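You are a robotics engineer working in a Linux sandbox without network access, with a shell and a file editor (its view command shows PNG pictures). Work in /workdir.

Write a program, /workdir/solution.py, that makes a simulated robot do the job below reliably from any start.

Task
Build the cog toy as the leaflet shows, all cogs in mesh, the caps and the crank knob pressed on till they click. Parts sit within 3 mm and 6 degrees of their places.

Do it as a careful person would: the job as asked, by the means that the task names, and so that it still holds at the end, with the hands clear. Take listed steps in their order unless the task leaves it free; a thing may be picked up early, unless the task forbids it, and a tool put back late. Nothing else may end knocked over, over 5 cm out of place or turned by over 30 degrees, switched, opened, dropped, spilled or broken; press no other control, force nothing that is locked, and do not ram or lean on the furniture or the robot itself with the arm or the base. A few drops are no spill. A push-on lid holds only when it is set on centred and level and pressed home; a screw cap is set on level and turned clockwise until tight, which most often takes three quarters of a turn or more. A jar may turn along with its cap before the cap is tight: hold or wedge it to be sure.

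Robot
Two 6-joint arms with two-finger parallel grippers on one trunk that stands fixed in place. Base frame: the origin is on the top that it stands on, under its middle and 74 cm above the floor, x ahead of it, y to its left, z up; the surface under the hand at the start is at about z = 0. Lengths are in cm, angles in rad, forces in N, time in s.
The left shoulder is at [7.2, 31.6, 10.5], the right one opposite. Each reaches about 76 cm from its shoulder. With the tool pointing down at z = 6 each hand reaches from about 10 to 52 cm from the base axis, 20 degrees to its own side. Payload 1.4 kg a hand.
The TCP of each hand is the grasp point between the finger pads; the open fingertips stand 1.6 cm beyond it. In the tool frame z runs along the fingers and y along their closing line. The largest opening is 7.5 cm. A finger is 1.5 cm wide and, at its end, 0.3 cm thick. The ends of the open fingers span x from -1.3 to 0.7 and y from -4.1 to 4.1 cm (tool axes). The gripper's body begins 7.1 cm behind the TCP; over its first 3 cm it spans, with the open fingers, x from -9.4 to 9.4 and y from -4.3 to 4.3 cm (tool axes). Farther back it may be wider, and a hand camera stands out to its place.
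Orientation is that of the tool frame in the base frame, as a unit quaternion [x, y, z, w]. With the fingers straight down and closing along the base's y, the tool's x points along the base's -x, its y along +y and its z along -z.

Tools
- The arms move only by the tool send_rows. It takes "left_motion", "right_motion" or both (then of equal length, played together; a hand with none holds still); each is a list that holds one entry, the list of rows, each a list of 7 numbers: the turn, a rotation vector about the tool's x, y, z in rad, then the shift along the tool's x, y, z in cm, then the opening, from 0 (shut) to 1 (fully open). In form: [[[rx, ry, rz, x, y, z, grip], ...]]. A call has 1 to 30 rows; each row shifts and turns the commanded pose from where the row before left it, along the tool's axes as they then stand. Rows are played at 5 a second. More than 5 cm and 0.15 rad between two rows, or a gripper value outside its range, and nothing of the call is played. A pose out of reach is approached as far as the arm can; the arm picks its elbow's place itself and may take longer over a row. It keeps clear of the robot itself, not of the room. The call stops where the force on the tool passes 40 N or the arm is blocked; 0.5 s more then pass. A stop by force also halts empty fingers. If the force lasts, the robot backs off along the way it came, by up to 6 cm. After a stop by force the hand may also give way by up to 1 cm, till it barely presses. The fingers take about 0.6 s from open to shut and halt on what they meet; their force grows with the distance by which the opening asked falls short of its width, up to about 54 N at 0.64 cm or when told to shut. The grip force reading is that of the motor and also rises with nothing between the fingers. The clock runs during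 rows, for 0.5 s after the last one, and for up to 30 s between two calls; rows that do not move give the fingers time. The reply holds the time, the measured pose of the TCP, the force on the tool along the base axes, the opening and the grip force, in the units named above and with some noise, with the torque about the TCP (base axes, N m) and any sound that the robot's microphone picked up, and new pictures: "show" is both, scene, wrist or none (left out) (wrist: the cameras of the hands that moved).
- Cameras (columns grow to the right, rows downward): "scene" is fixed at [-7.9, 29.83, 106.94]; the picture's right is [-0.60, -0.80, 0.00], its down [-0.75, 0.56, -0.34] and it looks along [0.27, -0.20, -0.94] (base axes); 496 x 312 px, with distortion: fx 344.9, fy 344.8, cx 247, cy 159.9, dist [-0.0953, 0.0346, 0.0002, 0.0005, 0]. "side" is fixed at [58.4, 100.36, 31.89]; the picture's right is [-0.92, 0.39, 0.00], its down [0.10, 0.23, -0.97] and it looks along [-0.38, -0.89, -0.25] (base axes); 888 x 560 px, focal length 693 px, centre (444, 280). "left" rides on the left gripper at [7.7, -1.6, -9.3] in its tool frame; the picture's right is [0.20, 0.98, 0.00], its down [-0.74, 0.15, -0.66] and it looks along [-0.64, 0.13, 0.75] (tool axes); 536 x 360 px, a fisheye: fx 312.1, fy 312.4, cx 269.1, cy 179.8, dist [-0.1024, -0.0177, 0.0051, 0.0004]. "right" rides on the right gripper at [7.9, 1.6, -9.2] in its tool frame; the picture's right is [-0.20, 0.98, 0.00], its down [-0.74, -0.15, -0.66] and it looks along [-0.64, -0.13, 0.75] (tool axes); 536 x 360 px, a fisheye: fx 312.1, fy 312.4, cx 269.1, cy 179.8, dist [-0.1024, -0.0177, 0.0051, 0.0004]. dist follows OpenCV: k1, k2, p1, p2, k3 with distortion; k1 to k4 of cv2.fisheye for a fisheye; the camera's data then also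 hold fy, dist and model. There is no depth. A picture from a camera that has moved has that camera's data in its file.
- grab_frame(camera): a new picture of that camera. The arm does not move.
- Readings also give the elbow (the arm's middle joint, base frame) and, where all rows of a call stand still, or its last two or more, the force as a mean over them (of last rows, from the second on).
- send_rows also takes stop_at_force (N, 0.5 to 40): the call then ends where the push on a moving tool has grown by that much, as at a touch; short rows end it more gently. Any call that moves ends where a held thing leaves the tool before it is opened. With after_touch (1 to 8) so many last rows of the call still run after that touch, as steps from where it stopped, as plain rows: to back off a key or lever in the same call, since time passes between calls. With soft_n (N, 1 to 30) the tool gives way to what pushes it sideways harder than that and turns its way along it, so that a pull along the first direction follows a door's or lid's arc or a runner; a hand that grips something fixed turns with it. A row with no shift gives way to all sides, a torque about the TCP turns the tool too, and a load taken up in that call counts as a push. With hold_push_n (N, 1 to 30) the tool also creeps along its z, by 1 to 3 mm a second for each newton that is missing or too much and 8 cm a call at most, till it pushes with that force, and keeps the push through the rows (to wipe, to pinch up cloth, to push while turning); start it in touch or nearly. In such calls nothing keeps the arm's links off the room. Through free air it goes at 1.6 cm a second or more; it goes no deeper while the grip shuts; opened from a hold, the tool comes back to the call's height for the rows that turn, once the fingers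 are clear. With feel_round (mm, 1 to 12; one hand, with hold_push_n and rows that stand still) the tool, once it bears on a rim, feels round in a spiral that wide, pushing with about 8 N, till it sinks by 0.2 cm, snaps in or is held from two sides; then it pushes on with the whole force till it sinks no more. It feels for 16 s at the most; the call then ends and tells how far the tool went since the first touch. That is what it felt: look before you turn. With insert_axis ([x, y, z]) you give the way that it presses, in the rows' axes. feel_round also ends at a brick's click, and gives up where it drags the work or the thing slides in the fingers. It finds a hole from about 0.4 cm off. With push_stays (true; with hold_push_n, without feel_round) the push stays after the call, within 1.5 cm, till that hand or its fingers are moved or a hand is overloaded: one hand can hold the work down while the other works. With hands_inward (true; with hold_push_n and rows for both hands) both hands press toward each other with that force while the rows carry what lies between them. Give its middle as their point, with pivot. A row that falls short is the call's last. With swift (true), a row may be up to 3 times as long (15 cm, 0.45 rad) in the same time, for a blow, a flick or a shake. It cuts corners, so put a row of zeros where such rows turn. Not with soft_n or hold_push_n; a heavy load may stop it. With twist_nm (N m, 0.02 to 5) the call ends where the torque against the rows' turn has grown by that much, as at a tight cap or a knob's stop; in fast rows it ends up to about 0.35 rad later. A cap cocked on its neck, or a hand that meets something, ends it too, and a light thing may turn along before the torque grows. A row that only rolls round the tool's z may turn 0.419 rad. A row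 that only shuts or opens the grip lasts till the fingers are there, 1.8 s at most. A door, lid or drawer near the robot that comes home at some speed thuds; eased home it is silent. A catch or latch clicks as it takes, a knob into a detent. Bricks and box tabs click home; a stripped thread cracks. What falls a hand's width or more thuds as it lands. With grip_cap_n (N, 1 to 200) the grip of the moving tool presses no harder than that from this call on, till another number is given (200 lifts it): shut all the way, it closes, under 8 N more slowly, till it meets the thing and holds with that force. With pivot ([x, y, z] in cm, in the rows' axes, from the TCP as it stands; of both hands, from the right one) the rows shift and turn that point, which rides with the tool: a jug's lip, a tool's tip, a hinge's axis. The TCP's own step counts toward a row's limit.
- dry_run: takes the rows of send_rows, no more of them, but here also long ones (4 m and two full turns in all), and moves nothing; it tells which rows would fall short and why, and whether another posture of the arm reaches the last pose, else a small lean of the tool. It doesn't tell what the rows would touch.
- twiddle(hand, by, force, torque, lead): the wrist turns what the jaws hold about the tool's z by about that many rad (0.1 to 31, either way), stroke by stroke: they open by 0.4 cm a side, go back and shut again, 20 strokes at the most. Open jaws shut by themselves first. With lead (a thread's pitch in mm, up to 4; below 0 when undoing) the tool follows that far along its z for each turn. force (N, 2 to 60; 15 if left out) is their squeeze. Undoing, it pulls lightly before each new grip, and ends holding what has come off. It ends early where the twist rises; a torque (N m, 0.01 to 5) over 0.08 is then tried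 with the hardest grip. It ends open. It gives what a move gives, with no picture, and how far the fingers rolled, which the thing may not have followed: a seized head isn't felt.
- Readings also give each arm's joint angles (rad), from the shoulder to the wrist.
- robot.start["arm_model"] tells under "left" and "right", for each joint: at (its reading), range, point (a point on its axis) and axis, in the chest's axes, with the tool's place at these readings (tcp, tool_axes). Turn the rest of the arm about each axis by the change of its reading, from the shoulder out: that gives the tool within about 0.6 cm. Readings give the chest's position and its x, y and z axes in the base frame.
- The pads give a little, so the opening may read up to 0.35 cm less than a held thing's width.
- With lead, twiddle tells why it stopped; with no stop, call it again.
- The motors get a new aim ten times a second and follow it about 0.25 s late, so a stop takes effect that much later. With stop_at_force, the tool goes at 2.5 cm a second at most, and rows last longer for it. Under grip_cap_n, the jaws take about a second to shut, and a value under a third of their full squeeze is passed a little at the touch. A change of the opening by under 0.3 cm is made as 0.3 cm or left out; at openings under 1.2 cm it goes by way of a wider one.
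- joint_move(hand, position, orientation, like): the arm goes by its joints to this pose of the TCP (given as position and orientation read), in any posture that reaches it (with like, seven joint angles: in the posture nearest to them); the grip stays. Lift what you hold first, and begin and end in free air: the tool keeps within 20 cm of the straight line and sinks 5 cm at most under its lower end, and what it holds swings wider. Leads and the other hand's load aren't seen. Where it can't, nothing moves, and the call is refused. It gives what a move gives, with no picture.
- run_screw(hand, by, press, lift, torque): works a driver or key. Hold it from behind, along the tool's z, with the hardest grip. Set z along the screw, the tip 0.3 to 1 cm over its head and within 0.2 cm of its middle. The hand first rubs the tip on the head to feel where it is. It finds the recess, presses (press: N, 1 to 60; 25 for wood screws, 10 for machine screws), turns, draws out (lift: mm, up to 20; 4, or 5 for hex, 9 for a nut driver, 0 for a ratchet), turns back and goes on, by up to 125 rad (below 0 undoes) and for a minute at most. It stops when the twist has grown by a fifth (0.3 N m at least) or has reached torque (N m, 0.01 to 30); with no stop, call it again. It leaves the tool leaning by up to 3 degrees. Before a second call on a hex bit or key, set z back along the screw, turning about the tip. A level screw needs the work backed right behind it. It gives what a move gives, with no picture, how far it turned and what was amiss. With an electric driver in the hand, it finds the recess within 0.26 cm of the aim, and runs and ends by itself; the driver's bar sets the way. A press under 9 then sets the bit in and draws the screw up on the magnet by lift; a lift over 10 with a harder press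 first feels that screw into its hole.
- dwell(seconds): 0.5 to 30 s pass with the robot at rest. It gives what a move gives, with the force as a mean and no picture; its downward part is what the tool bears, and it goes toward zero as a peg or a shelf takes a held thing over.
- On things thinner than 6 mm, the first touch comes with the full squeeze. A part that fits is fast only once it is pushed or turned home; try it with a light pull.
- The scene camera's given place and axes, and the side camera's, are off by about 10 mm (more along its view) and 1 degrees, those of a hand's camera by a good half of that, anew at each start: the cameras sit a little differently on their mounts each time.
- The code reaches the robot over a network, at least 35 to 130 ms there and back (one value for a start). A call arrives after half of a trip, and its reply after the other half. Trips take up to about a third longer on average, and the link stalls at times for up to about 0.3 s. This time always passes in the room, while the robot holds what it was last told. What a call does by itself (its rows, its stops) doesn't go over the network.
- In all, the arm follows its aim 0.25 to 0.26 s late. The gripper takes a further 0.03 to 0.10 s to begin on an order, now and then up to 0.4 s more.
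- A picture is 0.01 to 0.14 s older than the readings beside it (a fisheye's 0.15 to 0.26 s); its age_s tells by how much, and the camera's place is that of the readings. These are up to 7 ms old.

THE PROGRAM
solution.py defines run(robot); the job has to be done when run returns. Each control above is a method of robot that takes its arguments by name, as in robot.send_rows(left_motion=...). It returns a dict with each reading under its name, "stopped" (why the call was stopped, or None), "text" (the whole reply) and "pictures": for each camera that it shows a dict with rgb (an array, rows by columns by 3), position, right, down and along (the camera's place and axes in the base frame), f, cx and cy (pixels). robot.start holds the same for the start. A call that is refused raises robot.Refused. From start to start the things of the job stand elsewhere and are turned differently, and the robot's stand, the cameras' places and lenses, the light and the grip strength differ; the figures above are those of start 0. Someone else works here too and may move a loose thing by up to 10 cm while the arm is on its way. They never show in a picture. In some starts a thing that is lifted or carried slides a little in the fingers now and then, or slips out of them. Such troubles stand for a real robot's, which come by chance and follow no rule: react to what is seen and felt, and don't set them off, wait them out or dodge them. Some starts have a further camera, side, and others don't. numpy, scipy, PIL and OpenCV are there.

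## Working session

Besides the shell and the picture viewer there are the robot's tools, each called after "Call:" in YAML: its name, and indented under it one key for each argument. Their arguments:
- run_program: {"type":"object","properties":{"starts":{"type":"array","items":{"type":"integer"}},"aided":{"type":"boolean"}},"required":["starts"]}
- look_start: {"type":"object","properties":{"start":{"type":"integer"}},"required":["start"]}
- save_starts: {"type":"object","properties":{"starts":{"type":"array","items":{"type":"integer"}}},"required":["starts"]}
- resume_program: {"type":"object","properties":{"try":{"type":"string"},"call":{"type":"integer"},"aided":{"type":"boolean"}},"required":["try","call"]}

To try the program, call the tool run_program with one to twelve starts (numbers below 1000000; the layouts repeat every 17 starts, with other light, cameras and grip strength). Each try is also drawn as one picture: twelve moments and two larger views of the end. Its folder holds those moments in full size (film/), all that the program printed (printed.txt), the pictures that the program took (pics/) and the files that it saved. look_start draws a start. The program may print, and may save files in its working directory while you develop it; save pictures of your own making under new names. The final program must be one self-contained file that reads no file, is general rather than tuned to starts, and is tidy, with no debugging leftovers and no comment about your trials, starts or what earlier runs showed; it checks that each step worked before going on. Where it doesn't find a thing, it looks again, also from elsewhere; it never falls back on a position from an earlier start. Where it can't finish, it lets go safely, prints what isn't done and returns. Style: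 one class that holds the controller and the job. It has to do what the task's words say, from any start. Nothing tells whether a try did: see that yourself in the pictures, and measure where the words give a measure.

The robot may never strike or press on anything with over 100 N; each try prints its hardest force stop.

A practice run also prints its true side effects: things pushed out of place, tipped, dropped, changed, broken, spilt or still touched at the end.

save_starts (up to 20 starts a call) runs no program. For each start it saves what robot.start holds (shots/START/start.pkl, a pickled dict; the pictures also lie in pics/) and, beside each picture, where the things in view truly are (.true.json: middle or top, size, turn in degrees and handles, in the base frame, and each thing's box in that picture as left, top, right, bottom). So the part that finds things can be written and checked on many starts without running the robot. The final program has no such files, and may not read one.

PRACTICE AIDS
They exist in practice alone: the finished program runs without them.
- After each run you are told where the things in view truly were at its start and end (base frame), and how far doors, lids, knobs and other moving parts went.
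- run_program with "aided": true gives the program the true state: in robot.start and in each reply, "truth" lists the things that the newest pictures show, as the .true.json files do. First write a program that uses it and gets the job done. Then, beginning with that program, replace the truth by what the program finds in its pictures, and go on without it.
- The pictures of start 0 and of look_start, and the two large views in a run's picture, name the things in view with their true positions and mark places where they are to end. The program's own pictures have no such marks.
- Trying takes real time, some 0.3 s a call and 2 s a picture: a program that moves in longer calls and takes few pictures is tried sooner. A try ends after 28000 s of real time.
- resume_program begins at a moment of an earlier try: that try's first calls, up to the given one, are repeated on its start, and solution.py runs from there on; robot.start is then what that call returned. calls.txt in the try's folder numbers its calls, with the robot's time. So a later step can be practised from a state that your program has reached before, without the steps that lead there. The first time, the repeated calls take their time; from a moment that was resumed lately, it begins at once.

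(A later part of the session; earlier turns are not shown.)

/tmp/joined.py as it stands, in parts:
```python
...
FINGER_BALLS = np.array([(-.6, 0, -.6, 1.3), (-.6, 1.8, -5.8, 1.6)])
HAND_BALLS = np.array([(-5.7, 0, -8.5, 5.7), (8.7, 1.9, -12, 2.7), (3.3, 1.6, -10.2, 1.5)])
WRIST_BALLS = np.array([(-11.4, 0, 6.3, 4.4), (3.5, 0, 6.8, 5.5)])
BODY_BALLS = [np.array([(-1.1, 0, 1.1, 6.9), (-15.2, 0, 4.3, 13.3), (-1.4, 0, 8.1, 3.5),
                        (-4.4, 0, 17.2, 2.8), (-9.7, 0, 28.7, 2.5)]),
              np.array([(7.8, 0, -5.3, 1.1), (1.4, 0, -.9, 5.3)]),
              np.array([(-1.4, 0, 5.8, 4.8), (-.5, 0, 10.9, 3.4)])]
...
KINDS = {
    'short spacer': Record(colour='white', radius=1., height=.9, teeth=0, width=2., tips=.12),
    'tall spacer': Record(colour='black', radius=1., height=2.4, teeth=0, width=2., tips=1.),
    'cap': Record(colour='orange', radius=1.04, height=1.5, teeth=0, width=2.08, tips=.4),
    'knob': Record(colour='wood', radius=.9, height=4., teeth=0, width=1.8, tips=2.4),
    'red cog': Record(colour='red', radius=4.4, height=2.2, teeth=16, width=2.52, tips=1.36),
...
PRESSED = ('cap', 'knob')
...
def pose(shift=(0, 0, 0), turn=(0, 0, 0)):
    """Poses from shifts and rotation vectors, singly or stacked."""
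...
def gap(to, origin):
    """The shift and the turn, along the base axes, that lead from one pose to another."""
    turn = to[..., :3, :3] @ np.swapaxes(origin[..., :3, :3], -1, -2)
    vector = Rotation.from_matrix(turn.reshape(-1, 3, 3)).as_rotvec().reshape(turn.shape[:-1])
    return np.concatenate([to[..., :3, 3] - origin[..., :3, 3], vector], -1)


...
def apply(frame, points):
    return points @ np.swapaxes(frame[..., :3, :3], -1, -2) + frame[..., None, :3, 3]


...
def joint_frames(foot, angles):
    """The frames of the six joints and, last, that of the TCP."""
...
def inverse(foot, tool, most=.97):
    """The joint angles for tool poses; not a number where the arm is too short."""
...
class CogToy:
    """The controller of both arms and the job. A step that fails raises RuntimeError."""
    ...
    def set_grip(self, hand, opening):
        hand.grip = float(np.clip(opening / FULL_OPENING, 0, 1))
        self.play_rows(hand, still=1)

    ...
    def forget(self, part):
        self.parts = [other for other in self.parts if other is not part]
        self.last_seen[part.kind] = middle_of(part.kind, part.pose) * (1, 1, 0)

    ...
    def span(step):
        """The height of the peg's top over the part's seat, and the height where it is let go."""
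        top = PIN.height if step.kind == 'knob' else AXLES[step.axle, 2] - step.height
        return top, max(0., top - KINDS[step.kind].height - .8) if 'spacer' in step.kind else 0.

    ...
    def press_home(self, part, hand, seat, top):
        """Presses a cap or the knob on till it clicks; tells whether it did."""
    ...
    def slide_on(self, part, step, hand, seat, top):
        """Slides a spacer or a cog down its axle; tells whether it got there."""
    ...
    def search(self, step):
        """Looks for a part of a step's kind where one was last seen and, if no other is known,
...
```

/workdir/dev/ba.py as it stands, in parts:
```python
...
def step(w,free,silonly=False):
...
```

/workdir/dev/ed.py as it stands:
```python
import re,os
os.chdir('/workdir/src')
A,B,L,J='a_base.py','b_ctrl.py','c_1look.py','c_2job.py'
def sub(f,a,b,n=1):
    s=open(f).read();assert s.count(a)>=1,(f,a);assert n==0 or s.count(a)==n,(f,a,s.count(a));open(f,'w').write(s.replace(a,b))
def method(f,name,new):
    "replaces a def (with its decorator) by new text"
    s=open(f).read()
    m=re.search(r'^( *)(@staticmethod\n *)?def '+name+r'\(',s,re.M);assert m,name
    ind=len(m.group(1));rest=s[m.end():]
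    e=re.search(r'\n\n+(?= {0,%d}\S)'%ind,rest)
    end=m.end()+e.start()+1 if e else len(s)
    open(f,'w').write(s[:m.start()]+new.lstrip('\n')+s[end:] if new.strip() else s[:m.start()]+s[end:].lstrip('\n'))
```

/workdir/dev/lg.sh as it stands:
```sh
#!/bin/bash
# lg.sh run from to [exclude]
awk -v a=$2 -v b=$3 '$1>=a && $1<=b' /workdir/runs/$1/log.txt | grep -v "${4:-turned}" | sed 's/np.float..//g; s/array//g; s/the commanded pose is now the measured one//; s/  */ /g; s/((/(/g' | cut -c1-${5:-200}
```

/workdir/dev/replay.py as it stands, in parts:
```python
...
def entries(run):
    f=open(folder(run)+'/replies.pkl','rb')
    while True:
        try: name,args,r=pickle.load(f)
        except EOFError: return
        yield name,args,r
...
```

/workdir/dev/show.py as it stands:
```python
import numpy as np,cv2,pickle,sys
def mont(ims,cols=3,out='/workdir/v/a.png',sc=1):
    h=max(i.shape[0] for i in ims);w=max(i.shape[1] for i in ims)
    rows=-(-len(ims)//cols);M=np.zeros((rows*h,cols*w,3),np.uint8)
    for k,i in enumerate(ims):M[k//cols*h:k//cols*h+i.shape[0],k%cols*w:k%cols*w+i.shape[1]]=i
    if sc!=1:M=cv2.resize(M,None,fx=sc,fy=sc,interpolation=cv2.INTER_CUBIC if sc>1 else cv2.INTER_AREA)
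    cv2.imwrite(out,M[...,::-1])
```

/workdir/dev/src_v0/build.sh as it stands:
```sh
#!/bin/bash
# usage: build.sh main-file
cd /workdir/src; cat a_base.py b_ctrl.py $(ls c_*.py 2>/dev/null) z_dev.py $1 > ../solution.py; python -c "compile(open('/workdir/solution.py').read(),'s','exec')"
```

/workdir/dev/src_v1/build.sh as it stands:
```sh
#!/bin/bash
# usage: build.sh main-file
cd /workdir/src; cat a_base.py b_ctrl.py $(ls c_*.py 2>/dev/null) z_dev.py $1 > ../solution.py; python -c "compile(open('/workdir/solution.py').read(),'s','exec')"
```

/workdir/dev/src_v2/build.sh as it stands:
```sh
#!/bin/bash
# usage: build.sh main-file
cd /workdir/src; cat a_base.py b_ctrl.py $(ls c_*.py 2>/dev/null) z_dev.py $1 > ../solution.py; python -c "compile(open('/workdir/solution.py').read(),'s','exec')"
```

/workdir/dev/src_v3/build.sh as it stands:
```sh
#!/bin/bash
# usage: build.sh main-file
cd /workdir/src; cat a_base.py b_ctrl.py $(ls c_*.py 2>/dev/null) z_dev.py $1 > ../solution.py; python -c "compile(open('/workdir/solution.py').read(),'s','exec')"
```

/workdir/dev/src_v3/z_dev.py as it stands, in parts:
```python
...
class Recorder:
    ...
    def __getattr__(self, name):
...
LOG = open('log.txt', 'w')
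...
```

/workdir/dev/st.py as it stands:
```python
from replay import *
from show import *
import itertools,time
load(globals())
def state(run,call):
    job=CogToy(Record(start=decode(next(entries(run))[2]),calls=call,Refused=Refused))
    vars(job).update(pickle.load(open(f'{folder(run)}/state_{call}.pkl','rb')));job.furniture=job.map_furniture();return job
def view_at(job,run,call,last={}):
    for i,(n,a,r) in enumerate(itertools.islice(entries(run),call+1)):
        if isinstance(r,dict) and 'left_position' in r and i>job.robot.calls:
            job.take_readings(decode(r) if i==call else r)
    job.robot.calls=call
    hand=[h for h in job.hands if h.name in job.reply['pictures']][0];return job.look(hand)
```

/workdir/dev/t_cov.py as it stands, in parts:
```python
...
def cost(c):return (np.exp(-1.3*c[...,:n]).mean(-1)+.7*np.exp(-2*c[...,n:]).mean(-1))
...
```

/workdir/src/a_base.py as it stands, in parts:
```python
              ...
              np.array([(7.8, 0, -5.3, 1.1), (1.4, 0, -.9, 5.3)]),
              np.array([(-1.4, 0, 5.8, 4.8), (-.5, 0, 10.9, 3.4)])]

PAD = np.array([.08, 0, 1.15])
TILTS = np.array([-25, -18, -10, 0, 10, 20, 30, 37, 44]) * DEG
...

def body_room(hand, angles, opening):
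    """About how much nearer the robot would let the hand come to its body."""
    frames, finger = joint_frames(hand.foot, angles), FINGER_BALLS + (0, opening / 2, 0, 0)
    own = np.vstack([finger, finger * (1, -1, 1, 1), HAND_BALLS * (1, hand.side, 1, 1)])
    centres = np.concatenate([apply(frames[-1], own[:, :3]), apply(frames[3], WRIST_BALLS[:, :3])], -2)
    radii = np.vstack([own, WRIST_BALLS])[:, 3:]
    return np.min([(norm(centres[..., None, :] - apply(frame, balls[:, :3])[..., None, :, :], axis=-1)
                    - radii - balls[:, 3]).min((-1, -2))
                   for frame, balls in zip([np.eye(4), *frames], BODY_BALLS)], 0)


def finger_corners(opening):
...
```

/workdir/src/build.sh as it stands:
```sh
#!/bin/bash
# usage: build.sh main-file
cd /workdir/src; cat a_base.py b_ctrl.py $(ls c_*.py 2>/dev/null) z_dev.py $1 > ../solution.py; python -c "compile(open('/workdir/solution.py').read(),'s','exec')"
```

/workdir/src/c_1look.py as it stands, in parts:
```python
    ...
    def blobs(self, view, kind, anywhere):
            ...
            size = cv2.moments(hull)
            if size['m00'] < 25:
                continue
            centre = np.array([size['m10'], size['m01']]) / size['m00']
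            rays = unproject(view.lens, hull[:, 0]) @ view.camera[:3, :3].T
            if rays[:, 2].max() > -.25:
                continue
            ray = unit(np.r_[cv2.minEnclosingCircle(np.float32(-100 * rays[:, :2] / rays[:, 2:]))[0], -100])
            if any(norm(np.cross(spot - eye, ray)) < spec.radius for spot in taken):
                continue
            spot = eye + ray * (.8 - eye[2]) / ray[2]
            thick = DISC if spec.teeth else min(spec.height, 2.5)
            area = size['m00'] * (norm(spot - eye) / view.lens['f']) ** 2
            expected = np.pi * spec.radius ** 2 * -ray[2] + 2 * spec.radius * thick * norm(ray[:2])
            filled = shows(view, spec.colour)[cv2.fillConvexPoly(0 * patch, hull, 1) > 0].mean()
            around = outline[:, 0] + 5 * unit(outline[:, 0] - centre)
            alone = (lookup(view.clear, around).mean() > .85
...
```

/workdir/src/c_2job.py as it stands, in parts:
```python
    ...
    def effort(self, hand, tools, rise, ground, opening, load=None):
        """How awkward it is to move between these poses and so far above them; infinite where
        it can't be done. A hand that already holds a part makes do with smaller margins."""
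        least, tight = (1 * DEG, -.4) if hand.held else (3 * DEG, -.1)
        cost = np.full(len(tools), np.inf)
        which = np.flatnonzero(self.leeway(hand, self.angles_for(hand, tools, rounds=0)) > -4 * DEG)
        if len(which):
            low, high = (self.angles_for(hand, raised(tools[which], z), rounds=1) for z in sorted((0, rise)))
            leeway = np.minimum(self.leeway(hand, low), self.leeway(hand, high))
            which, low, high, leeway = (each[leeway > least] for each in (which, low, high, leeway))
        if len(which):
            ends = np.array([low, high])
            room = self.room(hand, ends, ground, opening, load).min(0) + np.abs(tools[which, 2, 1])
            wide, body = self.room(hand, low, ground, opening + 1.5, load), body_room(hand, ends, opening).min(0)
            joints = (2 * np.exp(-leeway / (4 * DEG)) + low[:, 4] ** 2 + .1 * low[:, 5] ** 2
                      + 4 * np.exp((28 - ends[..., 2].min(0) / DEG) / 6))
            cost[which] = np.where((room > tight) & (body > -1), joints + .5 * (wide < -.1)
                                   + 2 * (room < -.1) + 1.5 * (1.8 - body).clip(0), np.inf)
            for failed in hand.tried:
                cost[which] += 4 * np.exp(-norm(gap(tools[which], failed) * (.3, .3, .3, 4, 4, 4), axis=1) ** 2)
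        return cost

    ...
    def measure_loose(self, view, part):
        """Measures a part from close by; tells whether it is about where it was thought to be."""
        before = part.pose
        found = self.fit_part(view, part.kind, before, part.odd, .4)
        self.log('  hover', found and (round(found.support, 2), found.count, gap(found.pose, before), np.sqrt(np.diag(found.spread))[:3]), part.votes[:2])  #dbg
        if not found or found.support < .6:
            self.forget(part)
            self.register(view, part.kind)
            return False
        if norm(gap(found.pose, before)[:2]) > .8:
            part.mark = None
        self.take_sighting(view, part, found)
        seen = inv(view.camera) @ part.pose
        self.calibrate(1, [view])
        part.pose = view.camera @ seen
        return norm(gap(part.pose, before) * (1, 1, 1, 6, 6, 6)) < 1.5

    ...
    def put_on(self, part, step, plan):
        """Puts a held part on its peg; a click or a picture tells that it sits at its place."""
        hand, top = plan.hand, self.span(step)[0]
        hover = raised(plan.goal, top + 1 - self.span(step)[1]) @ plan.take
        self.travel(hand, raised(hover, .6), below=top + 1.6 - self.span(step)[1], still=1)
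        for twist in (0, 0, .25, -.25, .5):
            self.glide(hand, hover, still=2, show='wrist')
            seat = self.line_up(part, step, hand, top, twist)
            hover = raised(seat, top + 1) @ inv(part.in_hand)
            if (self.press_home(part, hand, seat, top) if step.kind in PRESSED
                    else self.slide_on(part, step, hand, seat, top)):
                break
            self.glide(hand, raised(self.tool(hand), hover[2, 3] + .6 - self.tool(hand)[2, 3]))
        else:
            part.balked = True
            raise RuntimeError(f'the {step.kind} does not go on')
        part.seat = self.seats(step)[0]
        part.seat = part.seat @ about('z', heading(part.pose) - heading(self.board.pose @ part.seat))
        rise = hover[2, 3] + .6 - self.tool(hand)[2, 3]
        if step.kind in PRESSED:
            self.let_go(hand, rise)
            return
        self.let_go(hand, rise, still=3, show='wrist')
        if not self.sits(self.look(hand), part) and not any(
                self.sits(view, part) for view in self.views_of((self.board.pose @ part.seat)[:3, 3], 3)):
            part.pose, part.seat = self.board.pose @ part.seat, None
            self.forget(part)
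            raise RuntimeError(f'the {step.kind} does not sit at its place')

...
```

```bash
cd /workdir/dev; cat > t_oth.py <<'E'
from st import *
import re,glob
def balls(foot,side,q,op):
    frames, finger = joint_frames(foot, q), FINGER_BALLS + (0, op / 2, 0, 0)
    own = np.vstack([finger, finger * (1, -1, 1, 1), HAND_BALLS * (1, side, 1, 1)])
    return np.concatenate([apply(frames[-1], own[:, :3]), apply(frames[3], WRIST_BALLS[:, :3])], -2),np.vstack([own, WRIST_BALLS])[:, 3]
out=[]
for run in sys.argv[1:]:
  last=None
  for i,(n,a,r) in enumerate(entries(run)):
    if isinstance(r,dict) and 'left_position' in r and n!='dry_run': last=r
    if n=='dry_run':
        h=list(a)[0][:-7];side=1 if h=='right' else -1;foot=np.array([6,-30*side,0.])
        T=pose(last[h+'_position'],Rotation.from_quat(last[h+'_orientation']).as_rotvec());P=[]
        for row in a[h+'_motion'][0]:
            T=T@pose(row[3:6],row[:3]);P.append(T)
        q=np.nan_to_num(inverse(foot,np.array(P)));c,rad=balls(foot,side,q,last[h+'_opening'])
        d=norm(c[...,:2]-(foot*(1,-1,1))[:2],axis=-1)-rad
        m=re.search(r'row (\d+): the arm would meet the other',r['text'])
        if m:
            k=int(m.group(1))-1;j=d[k].argmin();out.append((1,d[k].min(),j,*(c[k,j]-foot*(1,-1,1))*(1,side,1)))
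        elif 'short' not in r['text'] and d.min()<14:
            k,j=np.unravel_index(d.argmin(),d.shape);out.append((0,d.min(),j,*(c[k,j]-foot*(1,-1,1))*(1,side,1)))
out=np.array(out);print(len(out))
f=out[out[:,0]==1];print(np.percentile(f[:,1],[0,10,50,90,100]));print(f[::max(1,len(f)//20)]);print(out[out[:,0]==0])
E
python t_oth.py 018_start14 018_start2 2>&1 | head -50
```

```text
134
[-2.78 -1.34  1.78  4.62  5.82]
[[ 1.   -0.34  7.    0.47 -4.03 25.94]
 [ 1.   -0.34  7.    0.48 -4.03 26.25]
 [ 1.    3.17  7.    4.63 -5.99 36.58]
 [ 1.    2.34  7.   -1.22 -6.63 32.57]
 [ 1.    5.82  7.   -5.45 -8.65 36.29]
 [ 1.    0.86  7.    4.15 -3.23 34.21]
 [ 1.    2.18  7.    4.11 -5.14 38.21]
 [ 1.    0.56  7.   -0.3  -4.95 34.14]
 [ 1.    4.02  7.    3.56 -7.63 37.84]
 [ 1.    0.68  7.    3.09 -4.03 33.95]
 [ 1.    2.27  7.    3.09 -5.91 37.87]
 [ 1.    0.64  7.    2.99 -4.05 33.83]
 [ 1.    2.11  7.    2.99 -5.78 37.46]
 [ 1.   -1.24  7.    0.21 -3.15 33.97]
 [ 1.    3.22  7.    4.77 -5.95 37.45]
 [ 1.    0.64  7.    4.75 -1.67 30.23]
 [ 1.    0.64  7.    4.75 -1.67 30.23]
 [ 1.   -1.76  7.    2.42  1.06 28.66]
 [ 1.   -1.76  7.    2.42  1.06 28.66]
 [ 1.    2.97  3.    4.26 -1.68  9.45]
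 [ 1.    2.97  3.    4.26 -1.68  9.45]
 [ 1.    2.97  3.    4.26 -1.68  9.45]
 [ 1.    4.71  2.    6.   -0.4  11.78]
 [ 1.    4.72  2.    6.01 -0.36 11.63]]
[[  0.     6.85   7.    10.47  -4.11  22.07]
 [  0.     9.21   7.    12.6   -5.16  25.86]
 [  0.     6.3    7.     7.73  -7.41  20.7 ]
 [  0.     6.3    7.     7.73  -7.41  20.7 ]
 [  0.     8.76   5.    -1.45 -11.37  18.13]
 [  0.     8.15   7.    10.51  -6.87  20.91]
 [  0.     8.57   7.    10.98  -6.91  27.93]
 [  0.     8.47   7.    10.79  -7.    20.91]
 [  0.     8.46   7.    10.61  -7.26  27.95]
 [  0.     6.23   7.     4.78  -9.5   20.46]
 [  0.     8.78   7.     8.41 -10.15  22.86]
 [  0.    13.58   5.    10.33 -12.58  20.37]
 [  0.    13.58   5.    10.33 -12.58  20.37]
 [  0.     9.88   7.    11.01  -9.09  28.73]
 [  0.     9.7    7.    11.24  -8.52  37.5 ]]
```

```bash
cd /workdir/dev; python - <<'E'
import sys;sys.path.insert(0,'/workdir/dev')
from ed import *
method(A,'body_room','''
def body_room(hand, angles, opening):
    """About how much nearer the robot would let the hand come to its body or its other arm."""
    frames, finger = joint_frames(hand.foot, angles), FINGER_BALLS + (0, opening / 2, 0, 0)
    own = np.vstack([finger, finger * (1, -1, 1, 1), HAND_BALLS * (1, hand.side, 1, 1)])
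    centres = np.concatenate([apply(frames[-1], own[:, :3]), apply(frames[3], WRIST_BALLS[:, :3])], -2)
    gaps = [(norm(centres[..., None, :] - apply(frame, balls[:, :3])[..., None, :, :], axis=-1)
             - balls[:, 3]).min(-1) for frame, balls in zip([np.eye(4), *frames], BODY_BALLS)]
    gaps.append(norm(centres[..., :2] - hand.foot[:2] * (1, -1), axis=-1) - PARKED_RADIUS)
    return (np.min(gaps, 0) - np.r_[own[:, 3], WRIST_BALLS[:, 3]]).min(-1)
''')
sub(A,'''(-.5, 0, 10.9, 3.4)])]
''','''(-.5, 0, 10.9, 3.4)])]
PARKED_RADIUS = 5.3
''')
sub(J,'''                cost[which] += 4 * np.exp(-norm(gap(tools[which], failed) * (.3, .3, .3, 4, 4, 4), axis=1) ** 2)
''','''                apart = np.square(gap(tools[which], failed).reshape(-1, 2, 3)).sum(2)
                cost[which] += np.exp(-apart[:, 0] / 11) * (.5 + 4 * np.exp(-16 * apart[:, 1]))
''')
sub(B,'''                self.forget(part)
                raise RuntimeError(f'the {part.kind} slipped''','''                self.forget(part)
                self.set_grip(hand, KINDS[part.kind].width + 1.1)
                raise RuntimeError(f'the {part.kind} slipped''')
sub(L,'ray)) < spec.radius for spot in taken','ray)) < spec.radius + .6 for spot in taken')
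E
grep -n -A36 'def put_on' ../src/c_2job.py | head -5
```

```text
340:    def put_on(self, part, step, plan):
341-        """Puts a held part on its peg; a click or a picture tells that it sits at its place."""
342-        hand, top = plan.hand, self.span(step)[0]
343-        hover = raised(plan.goal, top + 1 - self.span(step)[1]) @ plan.take
344-        self.travel(hand, raised(hover, .6), below=top + 1.6 - self.span(step)[1], still=1)
```

```bash
cd /workdir/dev; python - <<'E'
import sys;sys.path.insert(0,'/workdir/dev')
from ed import *
sub(J,'''            if (self.press_home(part, hand, seat, top) if step.kind in PRESSED
                    else self.slide_on(part, step, hand, seat, top)):
                break
''','''            if self.bring_home(part, step, hand, seat):
                break
''')
sub(J,'''    def put_on(self, part, step, plan):''','''    def bring_home(self, part, step, hand, seat):
        """Takes a part down its peg; tells whether it got there. One that slips from the fingers
        on the way may well have."""
        clicks, top = self.clicks, self.span(step)[0]
        try:
            if step.kind in PRESSED:
                return self.press_home(part, hand, seat, top)
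            return self.slide_on(part, step, hand, seat, top)
        except RuntimeError:
            if hand.held or step.kind in PRESSED and self.clicks == clicks:
                raise
            self.parts.append(part)
            return True

    def put_on(self, part, step, plan):''')
E
grep -H 'slipped' ../runs/01[2458]_*/log.txt | sed 's/.*runs.//; s/log.txt//; s/out of.*//'; ls ../runs | grep -c '01[458]_'
cat > ../src/m_stress.py <<'E'


class Stress(Recorder):
    job, rate, injected = None, 1., []

    def send_rows(self, **args):
        send = Recorder.__getattr__(self, 'send_rows')
        hand = next((h for h in self.job.hands if h.held and h.name + '_motion' in args), None)
        if hand and 'feel_round' not in args:
            rows = args[hand.name + '_motion'][0]
            length = sum(norm(row[3:6]) for row in rows)
            chance = self.rate * (.16 if length > 8 else .07 if length > 3 else .015)
            if length > .3 and self.rng.random() < chance and len(self.injected) < 6:
                k = self.rng.integers(len(rows)) if length < 8 or self.rng.random() < .5 else max(0, len(rows) - 1 - self.rng.integers(5))
                wide = min(1, (hand.opening + .9) / 7.5)
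                rows = rows[:k] + [row[:6] + [wide] for row in rows[k:k + 2]] + [[0] * 6 + [wide]] * 2 + [[0.] * 7] * 2
                reply = send(**{hand.name + '_motion': [rows[:30]], 'show': 'none'})
                reply['stopped'] = 'injected: the held thing left the tool'
                self.injected.append(f'{self.calls} {hand.held.kind}')
                print(self.calls, 'INJECT', hand.held.kind, reply[hand.name + '_position'], file=LOG, flush=True)
                return reply
        return send(**args)


def run(robot):
    stress = Stress(robot)
    stress.rng = np.random.default_rng(int(robot.start['pictures']['scene']['rgb'].sum()) + 1)
    stress.job = CogToy(stress)
    stress.job.run()
    LOG.flush()
    print('injected', stress.injected)
    print('; '.join(line.strip().replace('TROUBLE ', '')[:50] for line in open('log.txt') if 'TROUBLE' in line and 'slipped' not in line and 'clear way' not in line)[:400])
E
cd ../src; ./build.sh m_stress.py
```

```text
014_start11/:166 TROUBLE the green cog slipped 
014_start5/:122 TROUBLE the short spacer slipped 
014_start5/:170 TROUBLE the tall spacer slipped 
014_start5/:452 TROUBLE the knob slipped 
014_start7/:177 TROUBLE the yellow cog slipped 
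015_start13/:248 TROUBLE the cap slipped 
018_start11/:127 TROUBLE the short spacer slipped 
018_start14/:566 TROUBLE the knob slipped 
018_start6/:361 TROUBLE the cap slipped 
27
```

Call:
run_program:
  starts: [0,11,3,8,13,15]
  aided: true

```text
start 0: the program ran to its end; ended at 774 s after 522 calls; force stops 0; side effects: none; picture: runs/019_start0/film.png
truly, at the start (base frame, cm): cog board middle [30.8, 21.1, 3.7], turned -82.0 degrees; red cog middle [16.3, -11.4, 1.1], turned 36.0 degrees; tall spacer middle [19.4, 59.5, 1.2], turned 150.0 degrees; yellow cog middle [13.2, 9.7, 1.4], turned 172.0 degrees; short spacer middle [49.7, 50.8, 0.5], turned -96.0 degrees; green cog middle [41.3, -0.9, 1.1], turned 9.0 degrees; short spacer middle [16.8, 18.0, 0.5], turned 142.0 degrees; blue cog middle [28.6, 45.5, 1.1], turned -111.0 degrees; short spacer middle [4.2, 8.7, 0.5], turned 146.0 degrees; purple cog middle [20.7, -23.9, 1.1], turned 122.0 degrees; short spacer middle [31.1, -30.2, 0.5], turned 15.0 degrees; axle cap middle [35.7, 58.7, 0.8], turned 93.0 degrees; axle cap middle [47.1, 38.9, 0.8], turned -16.0 degrees; axle cap middle [39.9, 46.3, 0.8], turned 10.0 degrees; axle cap middle [53.4, -18.2, 0.8], turned 172.0 degrees; axle cap middle [28.0, -14.8, 0.8], turned 52.0 degrees
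truly, at the end (base frame, cm): cog board middle [30.9, 21.2, 3.7], turned -82.0 degrees; red cog middle [30.5, 30.0, 5.5], turned 14.0 degrees; tall spacer middle [30.5, 30.0, 3.2], turned 104.0 degrees; yellow cog middle [28.7, 24.2, 4.3], turned 163.0 degrees; short spacer middle [34.8, 11.6, 2.5], turned 5.0 degrees; green cog middle [33.9, 21.0, 4.0], turned 3.0 degrees; short spacer middle [28.7, 24.2, 2.5], turned 112.0 degrees; blue cog middle [31.2, 16.0, 4.0], turned 152.0 degrees; short spacer middle [33.9, 21.0, 2.5], turned 175.0 degrees; purple cog middle [34.8, 11.6, 4.0], turned -132.0 degrees; short spacer middle [31.2, 16.0, 2.5], turned 43.0 degrees; axle cap middle [28.7, 24.2, 6.4], turned -20.0 degrees; axle cap middle [33.8, 20.9, 5.9], turned -129.0 degrees; axle cap middle [30.5, 30.0, 7.4], turned -13.0 degrees; axle cap middle [34.8, 11.7, 5.9], turned -151.0 degrees; axle cap middle [31.3, 16.0, 5.9], turned -74.0 degrees
The cog toy is built.
injected ['89 short spacer', '106 short spacer', '249 blue cog', '288 purple cog', '309 purple cog', '346 red cog']
107 injected: the held thing left the tool; 289 injected: the held thing left the tool

start 11: the program ran to its end; ended at 760 s after 476 calls; force stops 0; side effects: none; picture: runs/019_start11/film.png
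truly, at the start (base frame, cm): cog board middle [27.3, -11.8, 3.7], turned -93.0 degrees; red cog middle [38.1, -36.4, 1.1], turned 75.0 degrees; tall spacer middle [45.1, -17.7, 1.2], turned -79.0 degrees; yellow cog middle [31.1, 14.2, 1.4], turned 177.0 degrees; short spacer middle [50.8, 4.2, 0.5], turned 148.0 degrees; green cog middle [17.6, -44.8, 1.1], turned -165.0 degrees; short spacer middle [24.7, 31.4, 0.5], turned 125.0 degrees; blue cog middle [15.2, 21.1, 1.1], turned -103.0 degrees; short spacer middle [39.7, -51.1, 0.5], turned -178.0 degrees; purple cog middle [54.2, -38.5, 1.1], turned -47.0 degrees; short spacer middle [47.1, -50.6, 0.5], turned 37.0 degrees; axle cap middle [45.9, -6.0, 0.8], turned -36.0 degrees; axle cap middle [40.0, -12.2, 0.8], turned -12.0 degrees; axle cap middle [48.8, 14.0, 0.8], turned 37.0 degrees; axle cap middle [14.8, -29.7, 0.8], turned 72.0 degrees; axle cap middle [24.9, -44.2, 0.8], turned -57.0 degrees
truly, at the end (base frame, cm): cog board middle [27.3, -11.8, 3.7], turned -93.0 degrees; red cog middle [31.1, -36.3, 1.1], turned 66.0 degrees; tall spacer middle [45.1, -17.7, 1.2], turned -79.0 degrees; yellow cog middle [31.1, 14.2, 1.4], turned 177.0 degrees; short spacer middle [30.1, -12.6, 3.4], turned 159.0 degrees; green cog middle [17.6, -44.8, 1.1], turned -165.0 degrees; short spacer middle [30.1, -12.6, 2.5], turned -166.0 degrees; blue cog middle [15.2, 21.1, 1.1], turned -103.0 degrees; short spacer middle [25.8, -8.4, 2.5], turned -91.0 degrees; purple cog middle [54.2, -38.5, 1.1], turned -47.0 degrees; short spacer middle [26.7, -16.9, 2.5], turned -17.0 degrees; axle cap middle [45.9, -6.0, 0.8], turned -36.0 degrees; axle cap middle [40.0, -12.2, 0.8], turned -12.0 degrees; axle cap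 middle [48.8, 14.0, 0.8], turned 37.0 degrees; axle cap middle [14.8, -29.7, 0.8], turned 72.0 degrees; axle cap middle [24.9, -44.2, 0.8], turned -57.0 degrees
Stopped because no hand can take the short spacer. Not put on: short spacer at axle 5, tall spacer at axle 1, green cog at axle 3, yellow cog at axle 2, blue cog at axle 4, purple cog at axle 5, red cog at axle 1, cap at axle 1, cap at axle 2, cap at axle 3, cap at axle 4, cap at axle 5, knob at axle 1.
injected ['80 short spacer', '171 short spacer', '189 short spacer', '212 short spacer']
112 the short spacer does not sit at its place; 126 the fingers missed the short spacer; 249 no hand can take the short spacer; 335 no hand can take the short spacer; 377 no short spacer is in sight; 437 no hand can take the short spacer

start 3: the program ran to its end; ended at 649 s after 454 calls; force stops 0; side effects: none; picture: runs/019_start3/film.png
truly, at the start (base frame, cm): cog board middle [28.8, 19.7, 3.7], turned -88.0 degrees; red cog middle [18.7, -3.3, 1.1], turned -100.0 degrees; tall spacer middle [19.6, 48.5, 1.2], turned 132.0 degrees; yellow cog middle [44.8, 30.1, 1.4], turned 127.0 degrees; short spacer middle [36.7, 58.8, 0.5], turned 144.0 degrees; green cog middle [12.6, -16.7, 1.1], turned 49.0 degrees; short spacer middle [37.5, 52.6, 0.5], turned 180.0 degrees; blue cog middle [8.0, 44.8, 1.1], turned -14.0 degrees; short spacer middle [39.4, -0.2, 0.5], turned 115.0 degrees; purple cog middle [51.3, -11.3, 1.1], turned -170.0 degrees; short spacer middle [12.8, 18.2, 0.5], turned -161.0 degrees; axle cap middle [44.9, 40.5, 0.8], turned 120.0 degrees; axle cap middle [8.8, 55.1, 0.8], turned -174.0 degrees; axle cap middle [25.8, 52.1, 0.8], turned 178.0 degrees; axle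 cap middle [29.4, -7.7, 0.8], turned -26.0 degrees; axle cap middle [40.9, 9.8, 0.8], turned 137.0 degrees
truly, at the end (base frame, cm): cog board middle [28.8, 19.7, 3.7], turned -88.0 degrees; red cog middle [29.3, 28.5, 5.5], turned -26.0 degrees; tall spacer middle [29.3, 28.5, 3.2], turned 93.0 degrees; yellow cog middle [26.9, 23.0, 4.3], turned 131.0 degrees; short spacer middle [31.7, 9.9, 2.5], turned 41.0 degrees; green cog middle [31.7, 19.2, 4.0], turned 141.0 degrees; short spacer middle [31.7, 19.2, 2.5], turned 147.0 degrees; blue cog middle [28.6, 14.5, 4.0], turned 151.0 degrees; short spacer middle [28.6, 14.5, 2.5], turned 37.0 degrees; purple cog middle [31.7, 9.8, 4.0], turned -74.0 degrees; axle cap middle [26.9, 22.9, 6.4], turned 31.0 degrees; axle cap middle [31.7, 9.9, 5.9], turned -18.0 degrees; axle cap middle [31.7, 19.2, 5.9], turned 102.0 degrees; axle cap middle [28.6, 14.5, 5.9], turned -101.0 degrees; axle cap middle [29.3, 28.5, 7.4], turned 152.0 degrees; crank knob middle [31.8, 27.3, 7.6], turned 104.0 degrees
The cog toy is built.
injected ['87 short spacer', '98 short spacer', '183 yellow cog', '213 yellow cog', '303 cap', '317 cap']

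start 8: the program ran to its end; ended at 875 s after 564 calls; force stops 0; side effects: none; picture: runs/019_start8/film.png
truly, at the start (base frame, cm): cog board middle [29.3, -8.5, 3.7], turned -91.0 degrees; red cog middle [30.7, -31.0, 1.1], turned -89.0 degrees; tall spacer middle [37.7, 12.4, 1.2], turned -70.0 degrees; yellow cog middle [22.2, 14.6, 1.4], turned -79.0 degrees; short spacer middle [46.0, 9.2, 0.5], turned 131.0 degrees; green cog middle [40.4, -45.2, 1.1], turned 23.0 degrees; short spacer middle [39.2, 20.8, 0.5], turned -136.0 degrees; blue cog middle [26.7, 29.8, 1.1], turned 63.0 degrees; short spacer middle [39.7, -28.3, 0.5], turned -37.0 degrees; purple cog middle [47.6, -28.1, 1.1], turned 119.0 degrees; short spacer middle [20.0, -29.8, 0.5], turned -110.0 degrees; axle cap middle [8.2, 0.5, 0.8], turned -146.0 degrees; axle cap middle [47.6, 19.0, 0.8], turned -53.0 degrees; axle cap middle [17.5, 7.1, 0.8], turned -85.0 degrees; axle cap middle [42.1, -38.1, 0.8], turned -83.0 degrees; axle cap middle [43.2, -18.9, 0.8], turned 153.0 degrees
truly, at the end (base frame, cm): cog board middle [29.3, -8.5, 3.7], turned -91.0 degrees; red cog middle [30.3, 0.3, 5.5], turned 15.0 degrees; tall spacer middle [30.4, 0.2, 3.2], turned -13.0 degrees; yellow cog middle [27.6, -5.1, 4.3], turned -136.0 degrees; short spacer middle [31.7, -18.5, 2.5], turned 26.0 degrees; green cog middle [32.2, -9.1, 4.0], turned 39.0 degrees; short spacer middle [28.9, -13.7, 2.5], turned 13.0 degrees; blue cog middle [28.8, -13.7, 4.0], turned 167.0 degrees; short spacer middle [27.7, -5.2, 2.5], turned 30.0 degrees; purple cog middle [31.7, -18.5, 4.0], turned 42.0 degrees; short spacer middle [32.2, -9.2, 2.5], turned -35.0 degrees; axle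 cap middle [28.9, -13.7, 5.9], turned -9.0 degrees; axle cap middle [31.7, -18.5, 5.9], turned 179.0 degrees; axle cap middle [30.4, 0.3, 7.4], turned 18.0 degrees; axle cap middle [27.7, -5.2, 6.4], turned -8.0 degrees; axle cap middle [32.2, -9.2, 5.9], turned -177.0 degrees
The cog toy is built.
injected ['170 green cog', '206 yellow cog', '241 blue cog', '337 cap', '392 cap', '490 cap']

start 13: the program ran to its end; ended at 866 s after 567 calls; force stops 0; side effects: none; picture: runs/019_start13/film.png
truly, at the start (base frame, cm): cog board middle [29.2, -0.2, 3.7], turned -7.0 degrees; red cog middle [26.0, -28.9, 1.1], turned -120.0 degrees; tall spacer middle [42.6, 22.7, 1.2], turned 13.0 degrees; yellow cog middle [21.9, 18.2, 1.4], turned -81.0 degrees; short spacer middle [44.7, 16.4, 0.5], turned -61.0 degrees; green cog middle [50.5, -37.6, 1.1], turned -39.0 degrees; short spacer middle [25.7, 32.7, 0.5], turned 21.0 degrees; blue cog middle [35.2, 33.3, 1.1], turned 115.0 degrees; short spacer middle [37.4, -27.4, 0.5], turned -146.0 degrees; purple cog middle [16.4, -15.0, 1.1], turned 90.0 degrees; short spacer middle [50.5, -28.2, 0.5], turned 20.0 degrees; axle cap middle [33.4, 18.9, 0.8], turned 91.0 degrees; axle cap middle [45.4, 43.6, 0.8], turned -4.0 degrees; axle cap middle [25.4, 37.1, 0.8], turned -85.0 degrees; axle cap middle [36.2, -35.1, 0.8], turned 26.0 degrees; axle cap middle [32.4, -13.1, 0.8], turned 118.0 degrees
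truly, at the end (base frame, cm): cog board middle [29.2, -0.1, 3.7], turned -7.0 degrees; red cog middle [20.5, 1.7, 5.5], turned -38.0 degrees; tall spacer middle [20.5, 1.7, 3.2], turned -160.0 degrees; yellow cog middle [25.7, -1.5, 4.3], turned -131.0 degrees; short spacer middle [25.7, -1.5, 2.5], turned -82.0 degrees; green cog middle [30.2, 2.7, 4.0], turned 16.0 degrees; short spacer middle [30.2, 2.7, 2.5], turned 4.0 degrees; blue cog middle [34.3, -1.1, 4.0], turned -16.0 degrees; short spacer middle [39.3, 1.3, 2.5], turned 47.0 degrees; purple cog middle [39.4, 1.3, 4.0], turned 58.0 degrees; short spacer middle [34.3, -1.0, 2.5], turned 61.0 degrees; axle cap middle [20.5, 1.7, 7.4], turned 58.0 degrees; axle cap middle [34.3, -1.1, 5.9], turned -143.0 degrees; axle cap middle [30.1, 2.6, 5.9], turned -151.0 degrees; axle cap middle [39.3, 1.3, 5.9], turned 66.0 degrees; axle cap middle [25.7, -1.5, 6.4], turned 100.0 degrees
The cog toy is built.
injected ['113 short spacer', '199 tall spacer', '213 tall spacer', '227 tall spacer', '256 tall spacer', '277 tall spacer']
263 no hand can take the tall spacer; 265 no hand can take the tall spacer; 265 no hand can take the tall spacer; 279 no hand can take the tall spacer

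start 15: the program ran to its end; ended at 669 s after 450 calls; force stops 0; side effects: none; picture: runs/019_start15/film.png
truly, at the start (base frame, cm): cog board middle [29.9, -13.1, 3.7], turned -90.0 degrees; red cog middle [24.6, -53.1, 1.1], turned 3.0 degrees; tall spacer middle [42.6, -3.1, 1.2], turned 119.0 degrees; yellow cog middle [36.2, 12.6, 1.4], turned 12.0 degrees; short spacer middle [37.2, 4.9, 0.5], turned 76.0 degrees; green cog middle [18.9, -36.5, 1.1], turned -176.0 degrees; short spacer middle [12.0, 17.6, 0.5], turned -137.0 degrees; blue cog middle [35.5, 34.5, 1.1], turned -99.0 degrees; short spacer middle [15.7, -12.2, 0.5], turned -33.0 degrees; purple cog middle [37.5, -40.7, 1.1], turned 178.0 degrees; short spacer middle [24.2, -30.5, 0.5], turned -10.0 degrees; axle cap middle [49.8, 20.0, 0.8], turned -54.0 degrees; axle cap middle [19.6, 22.3, 0.8], turned 169.0 degrees; axle cap middle [24.0, 10.8, 0.8], turned -152.0 degrees; axle cap middle [48.4, -30.2, 0.8], turned -175.0 degrees; axle cap middle [47.2, -26.0, 0.8], turned 98.0 degrees
truly, at the end (base frame, cm): cog board middle [29.9, -13.1, 3.7], turned -90.0 degrees; red cog middle [24.6, -53.1, 1.1], turned 3.0 degrees; tall spacer middle [42.6, -3.1, 1.2], turned 119.0 degrees; yellow cog middle [36.2, 12.6, 1.4], turned 12.0 degrees; short spacer middle [32.7, -13.7, 2.5], turned 32.0 degrees; green cog middle [18.9, -36.5, 1.1], turned -176.0 degrees; short spacer middle [29.5, -18.3, 2.5], turned -32.0 degrees; blue cog middle [35.5, 34.5, 1.1], turned -99.0 degrees; short spacer middle [28.1, -9.7, 2.5], turned -47.0 degrees; purple cog middle [37.5, -40.7, 1.1], turned 178.0 degrees; short spacer middle [29.5, -18.3, 3.4], turned 56.0 degrees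; axle cap middle [49.8, 20.0, 0.8], turned -54.0 degrees; axle cap middle [19.6, 22.3, 0.8], turned 169.0 degrees; axle cap middle [24.0, 10.8, 0.8], turned -152.0 degrees; axle cap middle [48.4, -30.2, 0.8], turned -175.0 degrees; axle cap middle [47.2, -26.0, 0.8], turned 98.0 degrees
Stopped because no hand can take the short spacer. Not put on: short spacer at axle 5, tall spacer at axle 1, green cog at axle 3, yellow cog at axle 2, blue cog at axle 4, purple cog at axle 5, red cog at axle 1, cap at axle 1, cap at axle 2, cap at axle 3, cap at axle 4, cap at axle 5, knob at axle 1.
injected ['72 short spacer', '105 short spacer', '145 short spacer', '184 short spacer']
131 the fingers missed the short spacer; 279 no hand can take the short spacer; 338 no short spacer is in sight; 392 no hand can take the short spacer; 422 no hand can take the short spacer
```

```bash
cd /workdir/dev; ./lg.sh 019_start11 70 260 'turned\|  dry\|glide\|travel' 190 | head -70
```

```text
71 board 0.9 391 [-0.08 -0.05 0.02 -0. 0. 0. ] [0.01 0.01 0.01]
71 check (0.79), 62, ([ 0. , -0.03, -0.02, 0. , -0. , 0. ]))
71 == short spacer 2 free ([ 45.78, -51.17, 0. ]), 'upright', (0.3)) right board open 3.6 lean 0.0 tilts 0 0
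74 hover (0.77), 81, ([-0.01, 0.07, 0.2 , 0. , -0. , 0. ]), ([0.03, 0.03, 0.07])) [ 4. -4.]
77 gripped 1.94
78 == short spacer 2 held ([ 45.68, -51.14, 3.29]), 'upright', (0.0)) right board open 1.9 lean 0.01 tilts 1 0
80 INJECT short spacer [30.14, -11.95, 9.18]
80 REPLY {'stopped': 'injected: the held thing left the tool'} opening 0.0
82 TROUBLE the short spacer slipped out of the fingers
82 == search short spacer
85 gone red cog [ 36.92 -36.8 1.1 ]
85 new short spacer [ 30.37 -14.01 2.48] upright 0.85 False
85 new red cog [ 29.84 -36.78 1.09] upright 0.92 False
85 == short spacer 2 free ([24.13, 31.42, 0. ]), 'upright', (1.1)) left board open 3.6 lean 0.0 tilts 10 10
90 hover (0.67), 82, ([ 0.01, -0.05, 0.17, 0. , -0. , -0. ]), ([0.03, 0.01, 0.07])) [ 2. -2.]
93 gripped 1.94
94 == short spacer 2 held ([24.12, 31.25, 3.48]), 'upright', (1.0)) left board open 1.9 lean -0.0 tilts 10 10
97 held 0.84 0 57 [ 0.15 0.06 -0.24 -0. -0.03 0. ]
97 board 0.8 218 [-0.04 -0.15 -0.09 0. -0. 0. ] [0.01 0.01 0.02]
104 board 0.75 298 [-0.09 -0.06 -0.05 0. -0. -0. ] [0.01 0.01 0.02]
104 check (0.66), 61, ([-0.05, -0. , 0.8 , -0. , -0. , -0. ]))
108 board 0.86 472 [-0.02 -0.06 -0.05 -0. 0. -0. ] [0.01 0.01 0.02]
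108 check (0.64), 62, ([ 0.02, 0.01, 0.75, 0. , -0. , -0. ]))
110 board 0.78 474 [ 0.03 -0.01 -0.03 -0. -0. -0. ] [0.02 0.02 0.03]
110 check (0.74), 62, ([-0.01, 0.02, 0.82, -0. , -0. , -0. ]))
112 board 0.79 437 [ 0.05 0. -0.09 0. -0. -0. ] [0.01 0.02 0.03]
112 check (0.6), 60, ([ 0.02, 0. , 0.66, -0. , 0. , -0. ]))
112 TROUBLE the short spacer does not sit at its place
112 == search short spacer
118 == short spacer 2 free ([ 29.93, -14.22, 2.88]), 'upright', (1.0)) right board open 3.6 lean 0.0 tilts 0 0
121 hover (0.85), 81, ([ 0.46, -0.08, -0.09, -0. , 0. , -0. ]), ([0.01, 0.04, 0.07])) [ 2. -2.]
125 gripped 0.94
126 TROUBLE the fingers missed the short spacer
129 == search short spacer
132 new short spacer [ 31.37 -13.89 2.98] lying 0.77 False
132 == short spacer 2 free ([49.89, 3.73, -0.05]), 'upright', (3.0)) left board open 3.6 lean -0.0 tilts 20 20
137 hover (0.79), 79, ([ 0.17, 0.31, 0.08, 0. , -0. , 0. ]), ([0.02, 0.05, 0.06])) [ 13. -13.]
140 gripped 1.97
141 == short spacer 2 held ([49.98, 4.11, 3.55]), 'upright', (2.1)) left board open 2.0 lean 0.0 tilts 20 20
144 held 0.81 0 52 [-0.11 -0.01 -0.03 -0. 0.02 0. ]
144 board 0.89 221 [ 0.02 0.04 0.01 0. 0. -0. ] [0.01 0.03 0.02]
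150 board 0.84 259 [-0.05 0.07 -0.02 0. 0. -0. ] [0.01 0.02 0.02]
150 check (0.63), 60, ([ 0.06, 0.03, 0.02, 0. , -0. , -0. ]))
150 == short spacer 3 free ([ 31.82, -13.87, 2.98]), 'lying', (12.9)) left [12. 7.33 0.37] open 3.6 lean -0.0 tilts 44 29
153 hover (0.39), 48, ([ 0.24, -0.44, 0.05, -0. , -0. , -0.6 ]), ([0.13, 0.05, 0.06])) [ 0. -0.]
153 == search short spacer
161 new short spacer [ 31.41 -13.98 2.96] lying 0.87 False
161 == short spacer 3 free ([ 31.86, -14. , 2.96]), 'lying', (12.9)) left [12. 7.33 0.37] open 3.6 lean -0.0 tilts 44 29
165 hover (0.73), 39, ([ 0.16, -0.22, -0. , -0. , 0. , -0.17]), ([0.13, 0.06, 0.07])) [ 0. -0.]
168 gripped 2.09
169 == short spacer 3 held ([ 31.83, -14.14, 5.48]), 'lying', (6.9)) left [12. 7.33 0.37] open 2.1 lean 0.01 tilts 44 24
171 INJECT short spacer [12.41, 6.84, 5.61]
171 REPLY {'stopped': 'injected: the held thing left the tool', 'heard': 'thud'} opening 0.0
173 TROUBLE the short spacer slipped out of the fingers
173 == search short spacer
176 new short spacer [12.74 6.93 0.51] upright 0.8 False
176 == short spacer 3 free ([12.74, 6.93, 0.06]), 'upright', (0.0)) right board open 3.6 lean -0.0 tilts 0 0
182 hover (0.8), 81, ([ 0.09, -0.08, 0.14, 0. , -0. , -0. ]), ([0.02, 0.04, 0.07])) [ 1. -1.]
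185 gripped 1.92
186 == short spacer 3 held ([12.76, 6.81, 3.06]), 'upright', (0.0)) right board open 1.9 lean -0.0 tilts 1 1
189 INJECT short spacer [26.27, -10.36, 10.57]
189 REPLY {'stopped': 'injected: the held thing left the tool'} opening 0.0
191 TROUBLE the short spacer slipped out of the fingers
191 == search short spacer
196 new short spacer [24.07 -5.81 2.41] upright 0.9 False
196 == short spacer 3 free ([24.07, -5.81, 1.96]), 'upright', (1.7)) right board open 3.6 lean 0.0 tilts 10 10
200 hover (0.84), 81, ([-0.07, -0.07, 0.2 , 0. , 0. , 0. ]), ([0.02, 0.03, 0.07])) [ 1. -1.]
203 gripped 1.92
204 == short spacer 3 held ([23.85, -6.03, 5.19]), 'upright', (1.0)) right board open 1.9 lean 0.01 tilts 10 10
207 held 0.88 0 56 [ 0.11 -0.05 -0.15 0.01 -0.03 0. ]
```

```bash
cd /workdir/dev; ./lg.sh 019_start15 68 290 'turned\|  dry\|glide\|travel' 190 | head -60
```

```text
68 gripped 1.94
69 == short spacer 2 held ([ 24.51, -30. , 3.33]), 'upright', (0.0)) right board open 1.9 lean -0.01 tilts 0 0
72 INJECT short spacer [33.07, -14.32, 9.5]
72 REPLY {'stopped': 'injected: the held thing left the tool'} opening 0.0
74 TROUBLE the short spacer slipped out of the fingers
74 == search short spacer
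77 new short spacer [ 32.37 -16.81 2.49] upright 0.83 False
77 == short spacer 2 free ([36.8 , 5.69, 0. ]), 'upright', (1.2)) right board open 3.6 lean 0.0 tilts 10 10
80 hover (0.79), 80, ([-0.15, -0.05, 0.15, 0. , -0. , 0. ]), ([0.04, 0.04, 0.07])) [ 8. -8.]
83 gripped 1.94
84 == short spacer 2 held ([36.59, 5.74, 3.28]), 'upright', (0.9)) right board open 1.9 lean -0.0 tilts 10 10
87 held 0.87 0 51 [-0.11 -0.13 -0.03 -0.01 0.01 0. ]
87 board 0.87 380 [ 0.06 0.04 0.01 0. -0. 0. ] [0.01 0.01 0.01]
94 board 0.82 432 [ 0.01 0.06 -0.02 0. 0. 0. ] [0.01 0.01 0.01]
94 check (0.65), 61, ([-0.04, 0.02, 0.02, -0. , -0. , 0. ]))
94 == short spacer 3 free ([11.32, 17.8 , 0. ]), 'upright', (1.9)) right board open 3.6 lean 0.0 tilts 10 10
97 hover (0.69), 81, ([-0.02, -0.05, 0.14, -0. , -0. , -0. ]), ([0.03, 0.01, 0.08])) [ 4. -4.]
101 gripped 1.94
102 == short spacer 3 held ([11.06, 17.55, 2.88]), 'upright', (0.6)) right board open 1.9 lean -0.02 tilts 10 10
105 INJECT short spacer [29.74, -18.47, 9.44]
105 REPLY {'stopped': 'injected: the held thing left the tool'} opening 0.0
107 TROUBLE the short spacer slipped out of the fingers
107 == search short spacer
114 new short spacer [ 32.52 -16.77 2.5 ] upright 0.89 False
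114 == short spacer 3 free ([ 31.72, -15.76, 3.71]), 'upright', (0.8)) right board open 3.6 lean 0.0 tilts 0 0
117 hover (0.41), 81, ([ 0.38, 0.17, -0.01, -0. , -0. , -0. ]), ([0.03, 0.04, 0.08])) [ 3. -3.]
117 == search short spacer
124 == short spacer 3 free ([ 31.47, -17.18, 3.63]), 'upright', (0.9)) right board open 3.6 lean -0.0 tilts 0 0
127 hover (0.78), 81, ([ 0.25, 0.68, -0.27, 0. , 0. , 0. ]), ([0.04, 0.01, 0.08])) [ 3. -3.]
130 gripped 0.0
131 TROUBLE the fingers missed the short spacer
133 == search short spacer
136 new short spacer [ 32.42 -16.79 2.48] upright 0.85 False
136 == short spacer 3 free ([ 32.42, -16.79, 2.03]), 'upright', (5.9)) right [13.5 6. 0. ] open 3.6 lean -0.0 tilts 37 37
139 hover (0.79), 38, ([ 0.08, 0.11, 0.06, 0. , -0. , 0. ]), ([0.1 , 0.05, 0.06])) [ 1. -1.]
142 gripped 1.98
143 == short spacer 3 held ([ 32.38, -16.8 , 4.99]), 'upright', (3.3)) right [13.5 6. 0. ] open 2.0 lean 0.01 tilts 37 37
145 INJECT short spacer [20.79, 1.48, 7.19]
145 REPLY {'stopped': 'injected: the held thing left the tool'} opening 0.0
147 TROUBLE the short spacer slipped out of the fingers
147 == search short spacer
152 new short spacer [ 29.6 -17.59 2.43] upright 0.92 False
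152 new short spacer [25.08 -1.77 2.48] upright 0.95 False
152 == short spacer 3 free ([25.08, -1.77, 2.03]), 'upright', (0.9)) right board open 3.6 lean -0.0 tilts 0 0
157 hover (0.74), 81, ([ 0.07, -0.24, 0.15, 0. , -0. , -0. ]), ([0.02, 0.04, 0.07])) [ 1. -1.]
160 gripped 1.94
161 == short spacer 3 held ([24.92, -2.16, 5.3 ]), 'upright', (0.9)) right board open 1.9 lean 0.0 tilts 0 0
165 held 0.92 0 52 [-0.07 -0.1 0. -0. 0.01 -0. ]
165 board 0.87 405 [-0.04 0.05 0. -0. 0. 0. ] [0.01 0.01 0.02]
174 board 0.77 443 [-0.03 0.02 -0.02 -0. 0. 0. ] [0.01 0.01 0.02]
174 check (0.59), 61, ([-0. , -0. , 0.82, 0. , 0. , 0. ]))
177 board 0.78 474 [-0.04 -0.01 -0.01 0. 0. 0. ] [0.03 0.02 0.03]
177 check (0.68), 62, ([-0.01, 0.01, 0.13, -0. , 0. , -0. ]))
177 == short spacer 4 free ([ 29.6 , -17.59, 1.98]), 'upright', (0.2)) right board open 3.6 lean -0.0 tilts 0 0
180 hover (0.61), 51, ([ 0.13, -0.14, 0.01, -0. , -0. , 0. ]), ([0.02, 0.04, 0.09])) [ 1. -1.]
183 gripped 1.98
184 INJECT short spacer [29.6, -18.52, 8.15]
184 REPLY {'stopped': 'injected: the held thing left the tool'} opening 0.0
186 TROUBLE the short spacer slipped out of the fingers
186 == search short spacer
```

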